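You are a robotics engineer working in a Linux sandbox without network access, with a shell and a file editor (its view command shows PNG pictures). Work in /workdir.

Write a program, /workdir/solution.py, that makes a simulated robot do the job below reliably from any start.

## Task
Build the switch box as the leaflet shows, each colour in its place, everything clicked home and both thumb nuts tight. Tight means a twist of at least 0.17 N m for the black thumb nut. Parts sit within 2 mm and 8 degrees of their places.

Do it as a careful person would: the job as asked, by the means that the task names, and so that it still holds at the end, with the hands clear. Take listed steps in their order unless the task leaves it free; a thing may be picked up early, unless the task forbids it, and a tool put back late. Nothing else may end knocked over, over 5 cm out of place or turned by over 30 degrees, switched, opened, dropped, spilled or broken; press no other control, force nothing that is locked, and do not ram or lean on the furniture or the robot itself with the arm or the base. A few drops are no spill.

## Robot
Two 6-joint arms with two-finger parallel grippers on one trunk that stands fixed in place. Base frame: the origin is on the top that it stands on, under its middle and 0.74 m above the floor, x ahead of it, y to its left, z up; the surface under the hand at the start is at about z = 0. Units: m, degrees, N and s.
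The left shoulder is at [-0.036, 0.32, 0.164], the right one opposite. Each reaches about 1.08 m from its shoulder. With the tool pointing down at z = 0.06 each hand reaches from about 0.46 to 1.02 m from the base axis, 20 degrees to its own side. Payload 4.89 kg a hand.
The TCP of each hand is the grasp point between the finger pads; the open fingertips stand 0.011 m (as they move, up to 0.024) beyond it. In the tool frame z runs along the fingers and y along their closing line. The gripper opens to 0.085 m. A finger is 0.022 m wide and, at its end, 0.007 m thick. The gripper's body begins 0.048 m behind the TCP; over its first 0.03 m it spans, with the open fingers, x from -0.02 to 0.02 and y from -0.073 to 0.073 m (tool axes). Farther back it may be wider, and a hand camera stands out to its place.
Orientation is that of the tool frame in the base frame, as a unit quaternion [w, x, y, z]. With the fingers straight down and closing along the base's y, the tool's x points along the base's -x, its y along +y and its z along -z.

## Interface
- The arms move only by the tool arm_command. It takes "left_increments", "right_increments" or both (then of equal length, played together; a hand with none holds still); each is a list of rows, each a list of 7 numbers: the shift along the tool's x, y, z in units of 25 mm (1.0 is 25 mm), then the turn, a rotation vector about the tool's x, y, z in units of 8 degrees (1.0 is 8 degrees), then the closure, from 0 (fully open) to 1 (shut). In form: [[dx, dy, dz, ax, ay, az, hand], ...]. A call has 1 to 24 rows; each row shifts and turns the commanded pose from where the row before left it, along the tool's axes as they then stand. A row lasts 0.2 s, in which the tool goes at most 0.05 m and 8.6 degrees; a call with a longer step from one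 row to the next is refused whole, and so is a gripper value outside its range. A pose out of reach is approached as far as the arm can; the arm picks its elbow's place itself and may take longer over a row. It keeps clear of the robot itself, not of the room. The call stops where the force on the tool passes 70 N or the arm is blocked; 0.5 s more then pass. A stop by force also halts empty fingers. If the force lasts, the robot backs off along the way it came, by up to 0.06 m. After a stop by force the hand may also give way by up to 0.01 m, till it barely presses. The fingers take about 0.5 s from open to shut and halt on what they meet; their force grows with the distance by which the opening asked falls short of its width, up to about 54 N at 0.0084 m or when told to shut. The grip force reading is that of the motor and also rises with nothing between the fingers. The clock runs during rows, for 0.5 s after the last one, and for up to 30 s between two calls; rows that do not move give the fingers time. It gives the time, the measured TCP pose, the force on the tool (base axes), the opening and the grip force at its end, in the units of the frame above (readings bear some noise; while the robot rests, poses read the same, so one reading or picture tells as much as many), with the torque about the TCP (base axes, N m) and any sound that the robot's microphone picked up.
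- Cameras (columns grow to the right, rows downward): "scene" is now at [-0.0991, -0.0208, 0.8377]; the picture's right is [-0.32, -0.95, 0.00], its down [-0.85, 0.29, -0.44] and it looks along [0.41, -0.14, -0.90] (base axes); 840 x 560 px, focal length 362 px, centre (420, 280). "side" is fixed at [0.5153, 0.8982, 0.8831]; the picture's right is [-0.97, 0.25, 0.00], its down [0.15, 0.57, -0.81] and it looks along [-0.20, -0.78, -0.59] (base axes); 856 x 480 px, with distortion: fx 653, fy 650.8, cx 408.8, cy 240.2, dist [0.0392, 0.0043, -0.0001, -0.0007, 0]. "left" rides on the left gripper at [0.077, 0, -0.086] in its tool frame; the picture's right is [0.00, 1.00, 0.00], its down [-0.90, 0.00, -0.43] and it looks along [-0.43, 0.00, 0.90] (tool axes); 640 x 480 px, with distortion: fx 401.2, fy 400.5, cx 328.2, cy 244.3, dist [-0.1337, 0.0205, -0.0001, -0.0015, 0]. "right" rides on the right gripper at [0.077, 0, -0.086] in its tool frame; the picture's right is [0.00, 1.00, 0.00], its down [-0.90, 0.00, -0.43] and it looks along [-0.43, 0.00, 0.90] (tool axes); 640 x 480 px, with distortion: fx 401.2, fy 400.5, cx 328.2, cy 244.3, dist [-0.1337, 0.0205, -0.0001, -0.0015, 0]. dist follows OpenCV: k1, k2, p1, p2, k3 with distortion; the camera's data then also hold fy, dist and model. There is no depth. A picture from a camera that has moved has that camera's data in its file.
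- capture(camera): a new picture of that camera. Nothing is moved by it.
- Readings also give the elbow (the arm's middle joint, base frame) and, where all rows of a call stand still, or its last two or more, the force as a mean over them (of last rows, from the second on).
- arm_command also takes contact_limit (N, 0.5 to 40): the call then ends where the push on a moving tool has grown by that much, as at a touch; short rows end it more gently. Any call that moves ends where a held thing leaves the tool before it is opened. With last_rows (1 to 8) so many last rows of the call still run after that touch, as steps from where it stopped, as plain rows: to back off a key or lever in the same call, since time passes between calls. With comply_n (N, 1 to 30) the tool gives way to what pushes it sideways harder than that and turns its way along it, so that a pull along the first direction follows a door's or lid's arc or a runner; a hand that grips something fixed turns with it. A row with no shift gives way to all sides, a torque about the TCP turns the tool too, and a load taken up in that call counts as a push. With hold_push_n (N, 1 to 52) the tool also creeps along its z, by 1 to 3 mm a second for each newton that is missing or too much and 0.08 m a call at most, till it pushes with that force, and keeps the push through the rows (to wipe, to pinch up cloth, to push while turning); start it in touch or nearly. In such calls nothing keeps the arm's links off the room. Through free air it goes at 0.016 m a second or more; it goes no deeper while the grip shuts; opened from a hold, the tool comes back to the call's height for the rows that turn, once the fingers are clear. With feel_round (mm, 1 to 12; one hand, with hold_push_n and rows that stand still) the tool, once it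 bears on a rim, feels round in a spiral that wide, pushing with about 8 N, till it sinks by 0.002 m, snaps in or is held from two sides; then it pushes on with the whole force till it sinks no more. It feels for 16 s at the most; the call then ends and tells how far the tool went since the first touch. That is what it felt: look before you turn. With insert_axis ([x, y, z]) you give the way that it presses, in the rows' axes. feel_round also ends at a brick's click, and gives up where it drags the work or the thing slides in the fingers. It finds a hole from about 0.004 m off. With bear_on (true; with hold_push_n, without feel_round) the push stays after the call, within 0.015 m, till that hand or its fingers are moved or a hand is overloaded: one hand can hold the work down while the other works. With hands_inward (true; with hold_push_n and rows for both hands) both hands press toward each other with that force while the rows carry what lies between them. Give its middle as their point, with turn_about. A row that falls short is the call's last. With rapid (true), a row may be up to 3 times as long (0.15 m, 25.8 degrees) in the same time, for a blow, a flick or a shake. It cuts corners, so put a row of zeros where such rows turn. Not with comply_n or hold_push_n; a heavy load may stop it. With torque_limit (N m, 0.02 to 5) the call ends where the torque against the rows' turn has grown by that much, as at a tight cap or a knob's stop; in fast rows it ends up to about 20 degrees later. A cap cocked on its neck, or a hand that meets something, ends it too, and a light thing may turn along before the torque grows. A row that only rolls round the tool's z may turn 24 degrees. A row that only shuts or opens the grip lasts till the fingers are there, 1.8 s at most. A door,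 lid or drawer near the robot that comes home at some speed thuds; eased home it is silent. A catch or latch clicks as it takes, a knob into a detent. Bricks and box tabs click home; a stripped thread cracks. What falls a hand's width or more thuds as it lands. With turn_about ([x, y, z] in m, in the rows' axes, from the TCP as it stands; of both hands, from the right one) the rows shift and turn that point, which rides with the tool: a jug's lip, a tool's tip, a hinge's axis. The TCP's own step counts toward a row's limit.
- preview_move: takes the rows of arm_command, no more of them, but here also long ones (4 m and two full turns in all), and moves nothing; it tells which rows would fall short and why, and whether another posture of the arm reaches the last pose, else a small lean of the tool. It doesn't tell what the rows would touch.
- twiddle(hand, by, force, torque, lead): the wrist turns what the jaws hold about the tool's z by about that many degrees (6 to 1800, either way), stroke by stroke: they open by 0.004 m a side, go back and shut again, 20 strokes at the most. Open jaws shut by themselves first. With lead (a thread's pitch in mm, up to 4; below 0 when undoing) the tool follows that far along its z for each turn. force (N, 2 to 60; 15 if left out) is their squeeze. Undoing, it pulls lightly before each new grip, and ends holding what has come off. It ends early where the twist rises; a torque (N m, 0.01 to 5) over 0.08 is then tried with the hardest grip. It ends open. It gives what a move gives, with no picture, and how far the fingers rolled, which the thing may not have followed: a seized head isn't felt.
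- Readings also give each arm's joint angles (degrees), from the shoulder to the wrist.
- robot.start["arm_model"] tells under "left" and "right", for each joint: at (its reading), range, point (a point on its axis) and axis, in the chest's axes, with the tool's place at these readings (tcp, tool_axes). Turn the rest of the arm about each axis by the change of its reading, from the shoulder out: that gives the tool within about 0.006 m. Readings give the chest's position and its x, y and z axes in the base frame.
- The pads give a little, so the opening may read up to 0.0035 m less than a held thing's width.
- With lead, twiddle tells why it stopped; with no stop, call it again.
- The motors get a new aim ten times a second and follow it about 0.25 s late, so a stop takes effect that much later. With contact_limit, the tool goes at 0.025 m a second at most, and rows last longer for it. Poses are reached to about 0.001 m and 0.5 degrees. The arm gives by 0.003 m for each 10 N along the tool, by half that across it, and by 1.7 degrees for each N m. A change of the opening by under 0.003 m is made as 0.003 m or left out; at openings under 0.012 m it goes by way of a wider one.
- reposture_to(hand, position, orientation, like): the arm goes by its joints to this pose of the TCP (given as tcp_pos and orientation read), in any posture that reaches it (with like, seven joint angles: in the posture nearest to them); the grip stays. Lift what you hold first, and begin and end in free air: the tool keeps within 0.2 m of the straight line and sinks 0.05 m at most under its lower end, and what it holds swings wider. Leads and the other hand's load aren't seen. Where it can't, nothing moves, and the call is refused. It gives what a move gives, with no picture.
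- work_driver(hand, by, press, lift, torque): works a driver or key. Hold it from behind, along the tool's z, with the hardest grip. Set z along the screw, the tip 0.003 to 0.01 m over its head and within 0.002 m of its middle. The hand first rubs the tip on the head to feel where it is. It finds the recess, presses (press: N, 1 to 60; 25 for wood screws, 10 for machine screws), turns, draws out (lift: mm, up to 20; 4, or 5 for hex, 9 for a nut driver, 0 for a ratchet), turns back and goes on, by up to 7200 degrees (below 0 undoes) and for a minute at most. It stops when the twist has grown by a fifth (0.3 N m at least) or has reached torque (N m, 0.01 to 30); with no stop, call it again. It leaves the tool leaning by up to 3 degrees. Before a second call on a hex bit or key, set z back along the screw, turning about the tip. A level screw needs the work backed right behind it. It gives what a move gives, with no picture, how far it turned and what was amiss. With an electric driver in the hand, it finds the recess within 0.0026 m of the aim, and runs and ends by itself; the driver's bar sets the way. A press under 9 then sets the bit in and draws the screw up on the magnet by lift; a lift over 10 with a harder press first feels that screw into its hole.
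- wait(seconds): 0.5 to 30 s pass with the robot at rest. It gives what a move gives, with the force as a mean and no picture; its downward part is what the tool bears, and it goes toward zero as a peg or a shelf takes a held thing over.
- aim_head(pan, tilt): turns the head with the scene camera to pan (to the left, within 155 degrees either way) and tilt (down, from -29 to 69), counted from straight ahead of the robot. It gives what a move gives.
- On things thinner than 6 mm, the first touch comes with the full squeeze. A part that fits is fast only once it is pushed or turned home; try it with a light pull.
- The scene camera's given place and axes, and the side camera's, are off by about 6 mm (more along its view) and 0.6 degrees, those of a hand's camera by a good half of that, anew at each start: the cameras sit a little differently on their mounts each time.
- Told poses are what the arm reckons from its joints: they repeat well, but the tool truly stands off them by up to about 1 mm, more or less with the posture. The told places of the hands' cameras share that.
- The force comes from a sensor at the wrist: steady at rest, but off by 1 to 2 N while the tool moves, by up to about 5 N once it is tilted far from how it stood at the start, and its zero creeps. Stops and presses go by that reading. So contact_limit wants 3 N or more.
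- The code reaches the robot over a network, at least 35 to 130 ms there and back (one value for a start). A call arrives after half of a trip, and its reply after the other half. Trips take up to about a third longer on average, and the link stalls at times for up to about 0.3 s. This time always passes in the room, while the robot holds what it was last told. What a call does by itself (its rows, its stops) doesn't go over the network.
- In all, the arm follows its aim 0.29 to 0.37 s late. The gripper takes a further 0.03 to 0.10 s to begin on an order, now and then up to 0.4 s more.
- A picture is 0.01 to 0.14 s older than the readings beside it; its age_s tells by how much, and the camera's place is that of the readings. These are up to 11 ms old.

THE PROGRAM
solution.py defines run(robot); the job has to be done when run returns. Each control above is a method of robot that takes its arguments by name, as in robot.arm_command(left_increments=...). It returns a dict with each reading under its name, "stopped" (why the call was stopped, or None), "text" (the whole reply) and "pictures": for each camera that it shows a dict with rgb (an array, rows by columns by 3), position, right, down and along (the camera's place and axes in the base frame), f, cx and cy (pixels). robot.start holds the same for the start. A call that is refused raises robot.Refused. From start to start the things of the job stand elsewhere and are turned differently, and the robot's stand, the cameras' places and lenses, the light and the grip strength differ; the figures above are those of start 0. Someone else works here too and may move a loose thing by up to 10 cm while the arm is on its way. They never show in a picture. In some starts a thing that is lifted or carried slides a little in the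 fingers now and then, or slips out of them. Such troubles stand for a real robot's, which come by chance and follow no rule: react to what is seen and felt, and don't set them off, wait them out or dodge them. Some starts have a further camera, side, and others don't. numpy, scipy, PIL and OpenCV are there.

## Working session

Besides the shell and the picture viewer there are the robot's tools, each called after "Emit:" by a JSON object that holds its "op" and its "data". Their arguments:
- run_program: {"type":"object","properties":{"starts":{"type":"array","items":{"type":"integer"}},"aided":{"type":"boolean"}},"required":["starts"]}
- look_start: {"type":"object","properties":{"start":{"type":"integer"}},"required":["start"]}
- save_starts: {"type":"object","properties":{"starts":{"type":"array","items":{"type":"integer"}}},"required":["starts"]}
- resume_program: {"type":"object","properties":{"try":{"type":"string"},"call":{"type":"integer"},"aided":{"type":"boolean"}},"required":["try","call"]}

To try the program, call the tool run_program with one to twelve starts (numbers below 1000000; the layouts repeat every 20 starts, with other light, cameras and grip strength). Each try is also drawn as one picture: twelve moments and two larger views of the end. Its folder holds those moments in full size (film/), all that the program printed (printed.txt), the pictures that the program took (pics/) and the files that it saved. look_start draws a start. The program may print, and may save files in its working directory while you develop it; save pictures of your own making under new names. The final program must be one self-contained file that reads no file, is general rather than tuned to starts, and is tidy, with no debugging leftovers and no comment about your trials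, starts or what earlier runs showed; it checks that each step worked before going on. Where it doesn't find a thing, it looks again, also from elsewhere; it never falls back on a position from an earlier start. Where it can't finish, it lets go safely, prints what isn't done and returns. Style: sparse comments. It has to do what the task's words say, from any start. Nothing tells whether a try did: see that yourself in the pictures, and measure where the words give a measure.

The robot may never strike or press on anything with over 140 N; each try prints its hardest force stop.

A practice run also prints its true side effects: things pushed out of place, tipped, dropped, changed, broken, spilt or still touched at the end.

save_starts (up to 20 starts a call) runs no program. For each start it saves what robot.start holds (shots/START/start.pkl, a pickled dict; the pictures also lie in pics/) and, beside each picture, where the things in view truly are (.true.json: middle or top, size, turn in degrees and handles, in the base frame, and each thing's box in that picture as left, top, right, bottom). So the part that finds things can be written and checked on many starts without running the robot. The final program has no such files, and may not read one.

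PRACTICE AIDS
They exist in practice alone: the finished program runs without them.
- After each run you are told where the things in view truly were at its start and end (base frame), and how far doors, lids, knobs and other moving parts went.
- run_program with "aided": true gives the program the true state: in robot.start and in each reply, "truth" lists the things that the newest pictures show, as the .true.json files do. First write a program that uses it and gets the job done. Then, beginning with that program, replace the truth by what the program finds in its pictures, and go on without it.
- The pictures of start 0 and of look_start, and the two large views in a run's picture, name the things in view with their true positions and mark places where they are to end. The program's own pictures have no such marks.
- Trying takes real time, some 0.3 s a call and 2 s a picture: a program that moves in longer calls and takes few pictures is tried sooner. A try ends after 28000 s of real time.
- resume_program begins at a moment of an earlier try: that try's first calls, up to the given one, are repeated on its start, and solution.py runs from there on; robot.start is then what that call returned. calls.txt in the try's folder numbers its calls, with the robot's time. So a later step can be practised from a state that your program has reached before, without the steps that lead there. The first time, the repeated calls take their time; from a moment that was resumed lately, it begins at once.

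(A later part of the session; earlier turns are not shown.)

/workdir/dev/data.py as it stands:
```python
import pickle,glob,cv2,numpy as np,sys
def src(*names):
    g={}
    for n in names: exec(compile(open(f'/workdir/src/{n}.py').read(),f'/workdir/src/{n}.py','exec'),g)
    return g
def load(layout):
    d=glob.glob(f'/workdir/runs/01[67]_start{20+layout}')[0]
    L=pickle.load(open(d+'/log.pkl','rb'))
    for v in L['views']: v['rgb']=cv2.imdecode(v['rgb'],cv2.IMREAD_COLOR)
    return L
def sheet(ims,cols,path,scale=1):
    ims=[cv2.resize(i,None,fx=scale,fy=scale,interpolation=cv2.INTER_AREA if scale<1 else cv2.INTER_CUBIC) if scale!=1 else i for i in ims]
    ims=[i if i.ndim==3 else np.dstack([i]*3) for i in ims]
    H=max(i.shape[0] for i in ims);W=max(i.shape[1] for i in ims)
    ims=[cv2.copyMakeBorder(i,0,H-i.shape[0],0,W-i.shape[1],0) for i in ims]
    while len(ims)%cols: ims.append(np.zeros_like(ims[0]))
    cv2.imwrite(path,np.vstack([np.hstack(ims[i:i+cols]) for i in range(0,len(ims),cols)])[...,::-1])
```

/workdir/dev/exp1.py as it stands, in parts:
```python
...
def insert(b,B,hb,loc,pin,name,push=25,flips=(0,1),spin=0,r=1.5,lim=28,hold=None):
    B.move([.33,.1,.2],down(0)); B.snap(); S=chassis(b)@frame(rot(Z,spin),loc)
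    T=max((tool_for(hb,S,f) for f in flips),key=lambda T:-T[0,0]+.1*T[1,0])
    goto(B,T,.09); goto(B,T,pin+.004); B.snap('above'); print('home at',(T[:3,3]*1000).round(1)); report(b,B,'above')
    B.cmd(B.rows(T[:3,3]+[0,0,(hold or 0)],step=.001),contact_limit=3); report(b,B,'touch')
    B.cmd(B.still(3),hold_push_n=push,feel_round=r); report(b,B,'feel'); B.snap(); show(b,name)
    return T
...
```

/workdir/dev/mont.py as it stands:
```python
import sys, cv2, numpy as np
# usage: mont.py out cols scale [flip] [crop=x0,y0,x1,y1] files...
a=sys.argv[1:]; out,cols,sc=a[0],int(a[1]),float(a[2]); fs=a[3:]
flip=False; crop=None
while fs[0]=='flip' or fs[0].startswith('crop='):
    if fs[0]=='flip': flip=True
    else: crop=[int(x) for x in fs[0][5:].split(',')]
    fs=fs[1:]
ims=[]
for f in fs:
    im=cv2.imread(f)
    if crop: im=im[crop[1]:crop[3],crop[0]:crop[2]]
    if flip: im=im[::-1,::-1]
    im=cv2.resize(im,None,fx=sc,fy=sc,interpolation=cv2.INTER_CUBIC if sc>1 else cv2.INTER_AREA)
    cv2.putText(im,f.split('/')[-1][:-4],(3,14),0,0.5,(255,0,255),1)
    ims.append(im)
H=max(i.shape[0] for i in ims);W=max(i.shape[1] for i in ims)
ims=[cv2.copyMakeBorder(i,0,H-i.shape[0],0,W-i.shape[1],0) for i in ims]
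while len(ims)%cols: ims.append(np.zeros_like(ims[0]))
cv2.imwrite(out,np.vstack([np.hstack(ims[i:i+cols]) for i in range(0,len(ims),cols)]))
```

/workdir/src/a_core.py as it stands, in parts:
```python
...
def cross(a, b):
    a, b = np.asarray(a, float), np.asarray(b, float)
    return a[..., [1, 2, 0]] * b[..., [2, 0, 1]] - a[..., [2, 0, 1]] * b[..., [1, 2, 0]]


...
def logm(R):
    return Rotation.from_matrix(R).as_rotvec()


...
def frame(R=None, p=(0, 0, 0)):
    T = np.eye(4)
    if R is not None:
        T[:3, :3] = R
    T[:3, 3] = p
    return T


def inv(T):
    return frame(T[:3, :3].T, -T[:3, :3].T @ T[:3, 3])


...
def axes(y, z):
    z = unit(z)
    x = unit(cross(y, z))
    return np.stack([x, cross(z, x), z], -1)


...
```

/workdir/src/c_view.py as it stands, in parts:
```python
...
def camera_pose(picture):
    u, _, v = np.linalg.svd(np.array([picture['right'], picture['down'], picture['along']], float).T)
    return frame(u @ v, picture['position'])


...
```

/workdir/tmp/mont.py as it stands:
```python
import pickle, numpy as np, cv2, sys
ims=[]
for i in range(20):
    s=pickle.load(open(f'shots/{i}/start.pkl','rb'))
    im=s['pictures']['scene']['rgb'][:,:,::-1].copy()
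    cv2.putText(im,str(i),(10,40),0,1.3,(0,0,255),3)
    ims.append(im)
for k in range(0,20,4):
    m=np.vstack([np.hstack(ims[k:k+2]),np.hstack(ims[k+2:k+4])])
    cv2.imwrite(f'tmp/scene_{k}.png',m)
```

View /workdir/tmp/m.png

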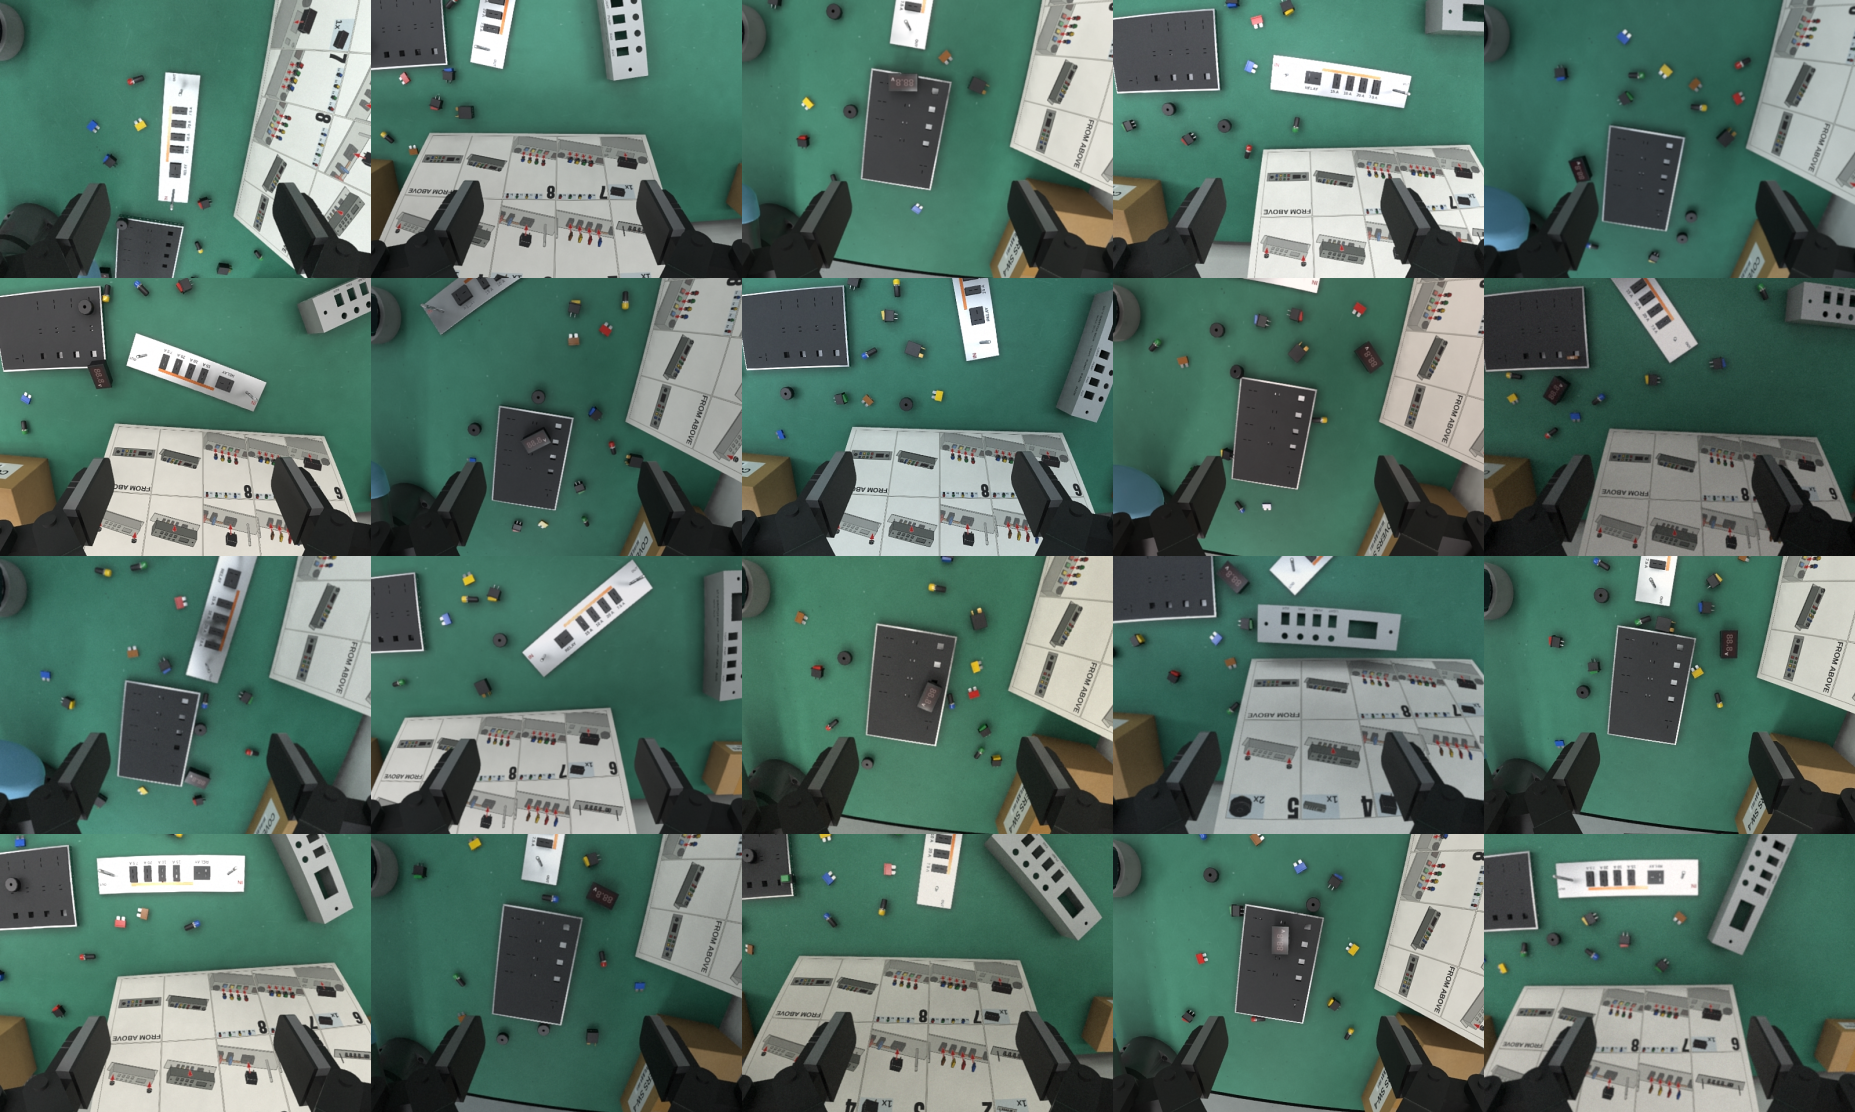

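```bash
cd /workdir; ls runs; ls runs/004_start14/pics | grep png | wc -l; ls runs/004_start14/pics | grep png | head -50 | tr '\n' ' '; python3 dev/mont.py tmp/m.png 7 1.3 crop=230,90,430,290 $(ls runs/004_start14/pics/*.png | grep -v /000_ | head -42)
```

```text
002_start14
003_start14
004_start14
005_start14
006_start14
007_start14
008_start14
009_start14
010_start14
011_start14
012_start14
013_start14
014_start14
015_start0
015_start13
015_start5
016_start20
016_start21
016_start22
016_start23
016_start24
016_start25
016_start26
016_start27
016_start28
016_start29
017_start30
017_start31
017_start32
017_start33
017_start34
017_start35
017_start36
017_start37
017_start38
017_start39
40
000_left.png 000_right.png 000_scene.png 000_side.png 003_left.png 006_left.png 008_left.png 010_left.png 012_left.png 015_left.png 017_left.png 019_left.png 021_left.png 024_left.png 027_left.png 030_left.png 032_left.png 034_left.png 036_left.png 039_left.png 041_left.png 045_left.png 047_left.png 049_left.png 051_left.png 055_left.png 057_left.png 060_left.png 062_left.png 064_left.png 067_left.png 069_left.png 071_left.png 074_left.png 076_left.png 078_left.png 081_left.png 083_left.png 085_left.png 089_left.png 
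```

View /workdir/tmp/m.png

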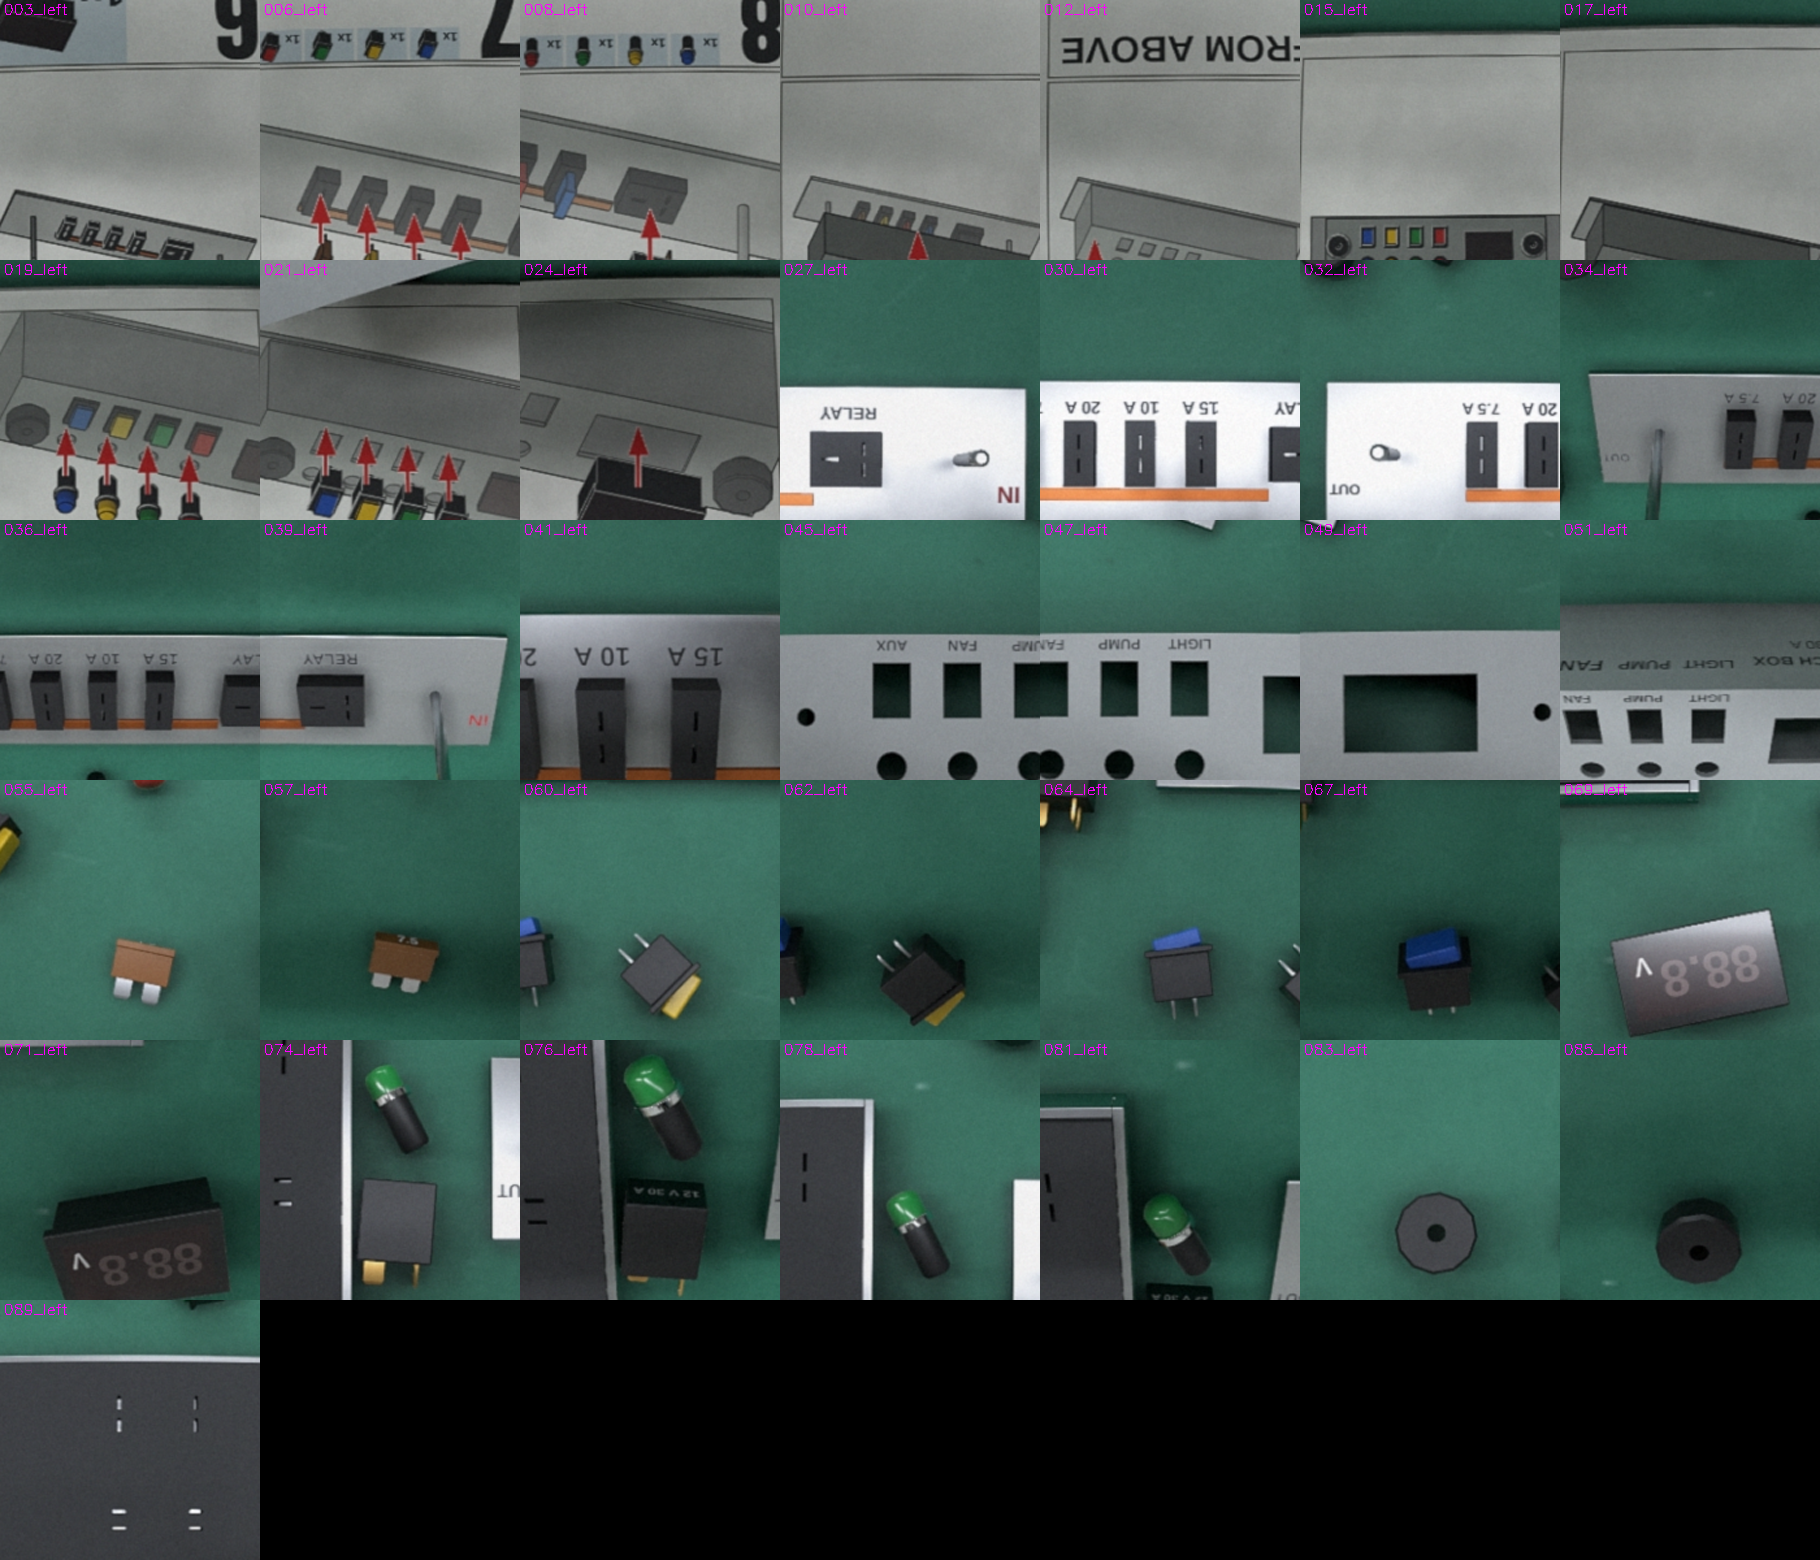

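```bash
cd /workdir; python3 -c "
import sys; sys.path.insert(0,'dev')
from data import *
ims=[]
for s in range(20):
    L=load(s)
    for v in L['views']:
        if v['tag']!='survey':
            im=v['rgb'][70:260,228:428].astype(float); im=np.clip(im*150/np.percentile(im,60)*0.6,0,255).astype(np.uint8)
            cv2.putText(im,'%d %s'%(s,v['tag'][:14]),(2,12),0,0.45,(255,0,255),1); ims.append(im)
    print(s,[(t['name'],t['centre'],t['yaw'],t['tilt']) for t in L['truth'] if t['name'] in {v['tag'] for v in L['views']} and t['centre'][2]>.009])
print(len(ims)); sheet(ims,9,'tmp/m.png',1.0)
"
```

```text
0 [('black thumb nut', [0.263, -0.336, 0.021], -103.0, 0)]
1 [('panel voltmeter', [0.299, -0.257, 0.024], -50.0, 0)]
2 [('panel voltmeter', [0.309, -0.043, 0.024], -171.0, 0)]
3 []
4 []
5 [('black thumb nut', [0.287, -0.053, 0.021], 177.0, 0), ('panel voltmeter', [0.399, -0.038, 0.019], 5.0, 25)]
6 [('panel voltmeter', [0.328, -0.179, 0.024], 38.0, 0)]
7 []
8 [('black thumb nut', [0.245, -0.073, 0.01], -129.0, 28), ('yellow rocker switch', [0.24, -0.236, 0.01], 177.0, 109)]
9 [('brown blade fuse', [0.369, -0.053, 0.016], -178.0, 0)]
10 []
11 [('panel voltmeter', [0.304, -0.277, 0.024], 129.0, 0)]
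12 [('panel voltmeter', [0.36, -0.137, 0.024], -105.0, 0)]
13 []
14 []
15 [('black thumb nut', [0.31, -0.185, 0.021], -29.0, 0)]
16 []
17 [('black thumb nut', [0.266, -0.199, 0.021], -129.0, 0), ('green rocker switch', [0.311, -0.129, 0.022], 0.0, 4)]
18 [('panel voltmeter', [0.321, -0.079, 0.024], 98.0, 0), ('green rocker switch', [0.239, -0.044, 0.01], -175.0, 108)]
19 []
48
```

View /workdir/tmp/m.png

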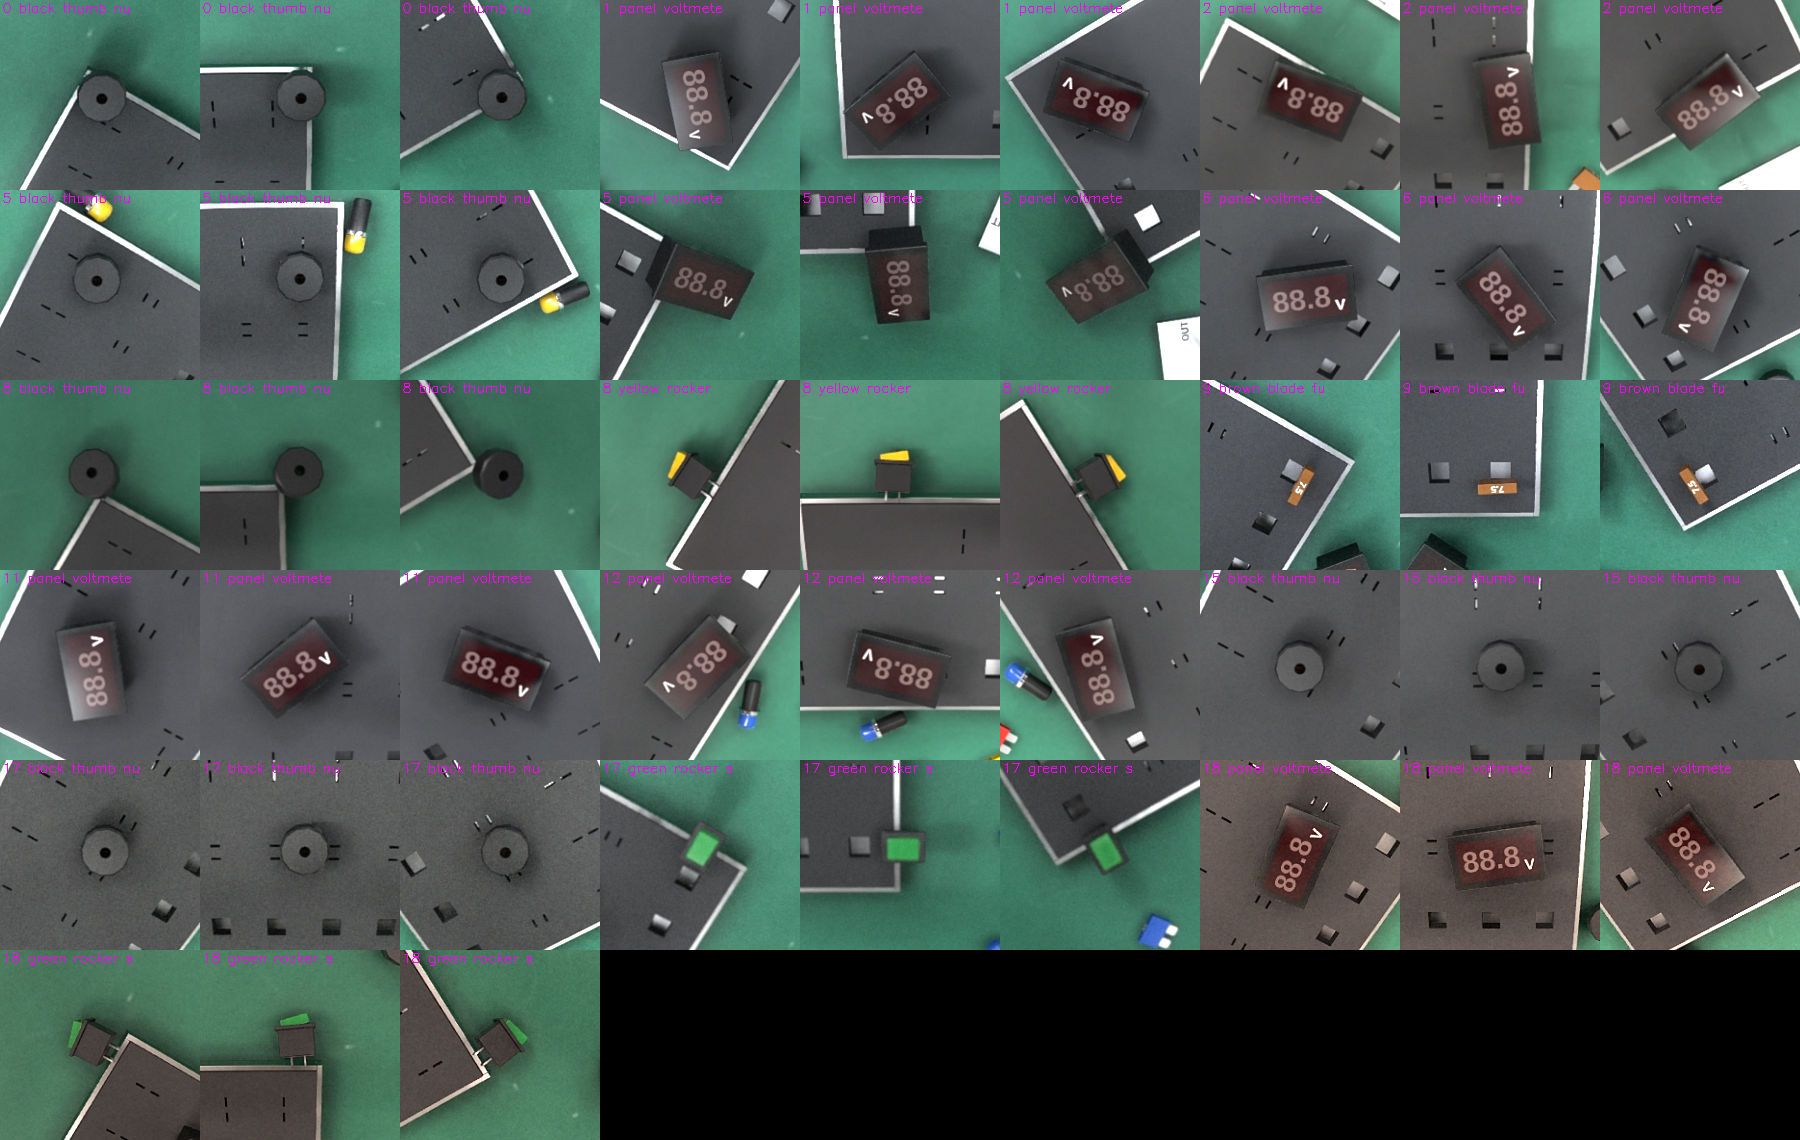

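```bash
cd /workdir; python3 - <<'EOF'
import sys; sys.path.insert(0,'dev')
from data import *
L=load(2); V=L['views']
ims=[]
for v,box in ((V[0],(60,290,220,450)),(V[1],(130,280,290,440)),(V[2],(190,270,350,430))):
    im=v['rgb'][box[1]:box[3],box[0]:box[2]].astype(float); ims.append(np.clip(im*2.2,0,255).astype(np.uint8))
sheet(ims,3,'tmp/m.png',3.5)
g=src('a_core','b_kin','c_view'); globals().update(g)
for s in (2,7):
  for v in load(s)['views'][::3]:
    M=inv(v['pose'])@camera_pose(v); print(v['hand'],(M[:3,3]*1000).round(2),M[:3,2].round(4),M[:3,0].round(4))
EOF
```

```text
left [ 76.65  -0.15 -85.94] [-0.4294  0.0016  0.9031] [ 0.0014  1.     -0.0011]
left [ 7.653e+01  7.000e-02 -8.549e+01] [-0.4307  0.0015  0.9025] [-2.0e-04  1.0e+00 -1.8e-03]
right [ 76.41   0.69 -86.09] [-0.4288 -0.0021  0.9034] [8.0e-04 1.0e+00 2.6e-03]
right [ 76.19   0.6  -85.89] [-0.43   -0.002   0.9028] [-4.e-04  1.e+00  2.e-03]
right [ 76.44   0.64 -85.87] [-4.303e-01  6.000e-04  9.027e-01] [-3.e-04  1.e+00 -8.e-04]
left [ 77.02   0.18 -85.69] [-4.303e-01 -8.000e-04  9.027e-01] [-8.e-04  1.e+00  5.e-04]
left [ 76.26   0.12 -85.77] [-4.293e-01  3.000e-04  9.031e-01] [-0.0018  1.     -0.0012]
right [ 77.24   0.47 -85.77] [-0.4327 -0.0018  0.9015] [-0.0014  1.      0.0014]
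right [ 77.03   0.29 -85.83] [-4.315e-01 -4.000e-04  9.021e-01] [-9.e-04  1.e+00  1.e-04]
```

View /workdir/tmp/m.png

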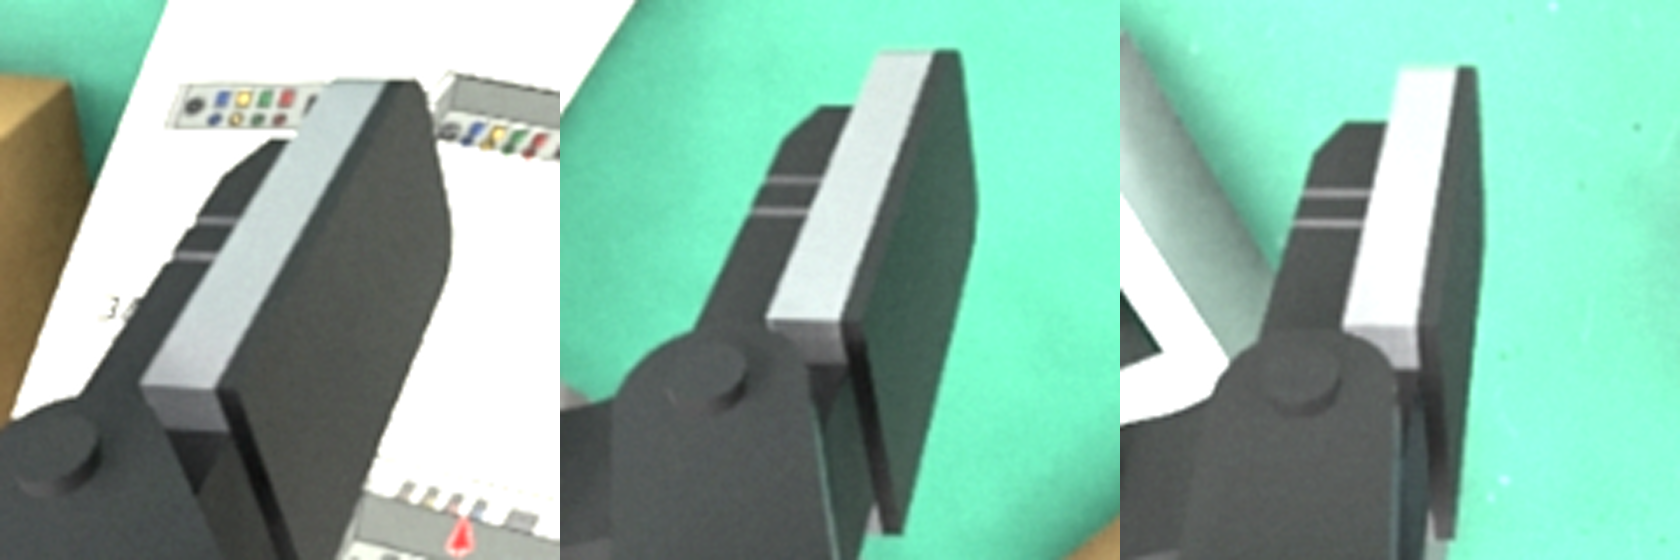

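```bash
cd /workdir; python3 - <<'EOF'
import sys; sys.path.insert(0,'dev')
from data import *
g=src('a_core','b_kin','c_view'); globals().update(g)
np.set_printoptions(suppress=True,precision=3,linewidth=160)
M0=frame(axes(X*0+cross([-0.4307,0,0.9025],Y),[-0.4307,0,0.9025]),(0.0767,0,-0.0858))
A=[];B=[];C=[]
for s in range(20):
  L=load(s); st=L['start']
  for h in ('left','right'):
    P=frame(Rotation.from_quat(np.roll(st[h+'_orientation'],-1)).as_matrix(),st[h+'_tcp_pos'])
    m=st['arm_model'][h]
    P2=frame(np.array(m['tool_axes']).T,np.array(m['tcp'])+st['chest position'])
    for out,Q in((A,P),(B,P2)):
        D=inv(Q)@camera_pose(st['pictures'][h])@inv(M0); out.append([*D[:3,3]*1000,*np.degrees(logm(D[:3,:3]))])
  for v in L['views']:
    D=inv(v['pose'])@camera_pose(v)@inv(M0); C.append([*D[:3,3]*1000,*np.degrees(logm(D[:3,:3]))])
for n,a in(('reading',A),('model',B),('views',C)):
    a=np.array(a); print(n,a.mean(0),a.std(0))
print(np.array(A)[:8]); print(np.array(B)[:8]); print(m['tcp'],m['tool_axes'],st['right_tcp_pos'],st['right_orientation'],st['chest position'])
print([ (v['age_s']) for v in L['views']])
EOF
```

```text
reading [ 0.244 -0.04   0.042  0.015  0.002 -0.004] [0.432 0.424 0.212 0.059 0.049 0.065]
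model [ 0.264 -0.092  0.05   0.01   0.01   0.006] [0.422 0.43  0.242 0.056 0.043 0.051]
views [ 0.146 -0.003  0.028 -0.002  0.015 -0.001] [0.482 0.395 0.257 0.068 0.071 0.064]
[[-0.111  0.115  0.    -0.05  -0.074 -0.029]
 [ 0.114 -0.574 -0.276 -0.097 -0.056 -0.1  ]
 [-0.015 -0.379 -0.003  0.037 -0.077 -0.057]
 [ 0.716  0.053 -0.176  0.055 -0.056 -0.026]
 [ 0.261  0.149  0.144  0.016  0.108 -0.054]
 [-0.255 -0.092  0.219 -0.005  0.049 -0.04 ]
 [ 0.5   -0.17   0.1    0.073 -0.    -0.029]
 [ 0.177  0.368 -0.131  0.074  0.051 -0.059]]
[[-0.211  0.115  0.1   -0.073 -0.057 -0.058]
 [ 0.215 -0.574 -0.276 -0.069 -0.056 -0.032]
 [ 0.085 -0.479 -0.003  0.02  -0.048 -0.034]
 [ 0.915 -0.148 -0.276  0.015 -0.039 -0.043]
 [ 0.161  0.349  0.244 -0.001  0.096 -0.02 ]
 [-0.254  0.008  0.219  0.001  0.112 -0.006]
 [ 0.5   -0.07   0.3    0.073  0.052 -0.035]
 [ 0.077  0.568  0.069  0.074  0.034 -0.053]]
[0.6147, -0.3578, 0.184] [[-1.0, -0.0006, -0.0014], [-0.0006, 1.0, -0.0024], [0.0014, -0.0024, -1.0]] [0.6145, -0.3582, 0.3479] [0.001, 0.0, 1.0, -0.001] [0.0001, -0.0002, 0.1638]
[0.016, 0.046, 0.026, 0.032, 0.044, 0.032, 0.038, 0.043, 0.029, 0.035, 0.045, 0.015, 0.023]
```

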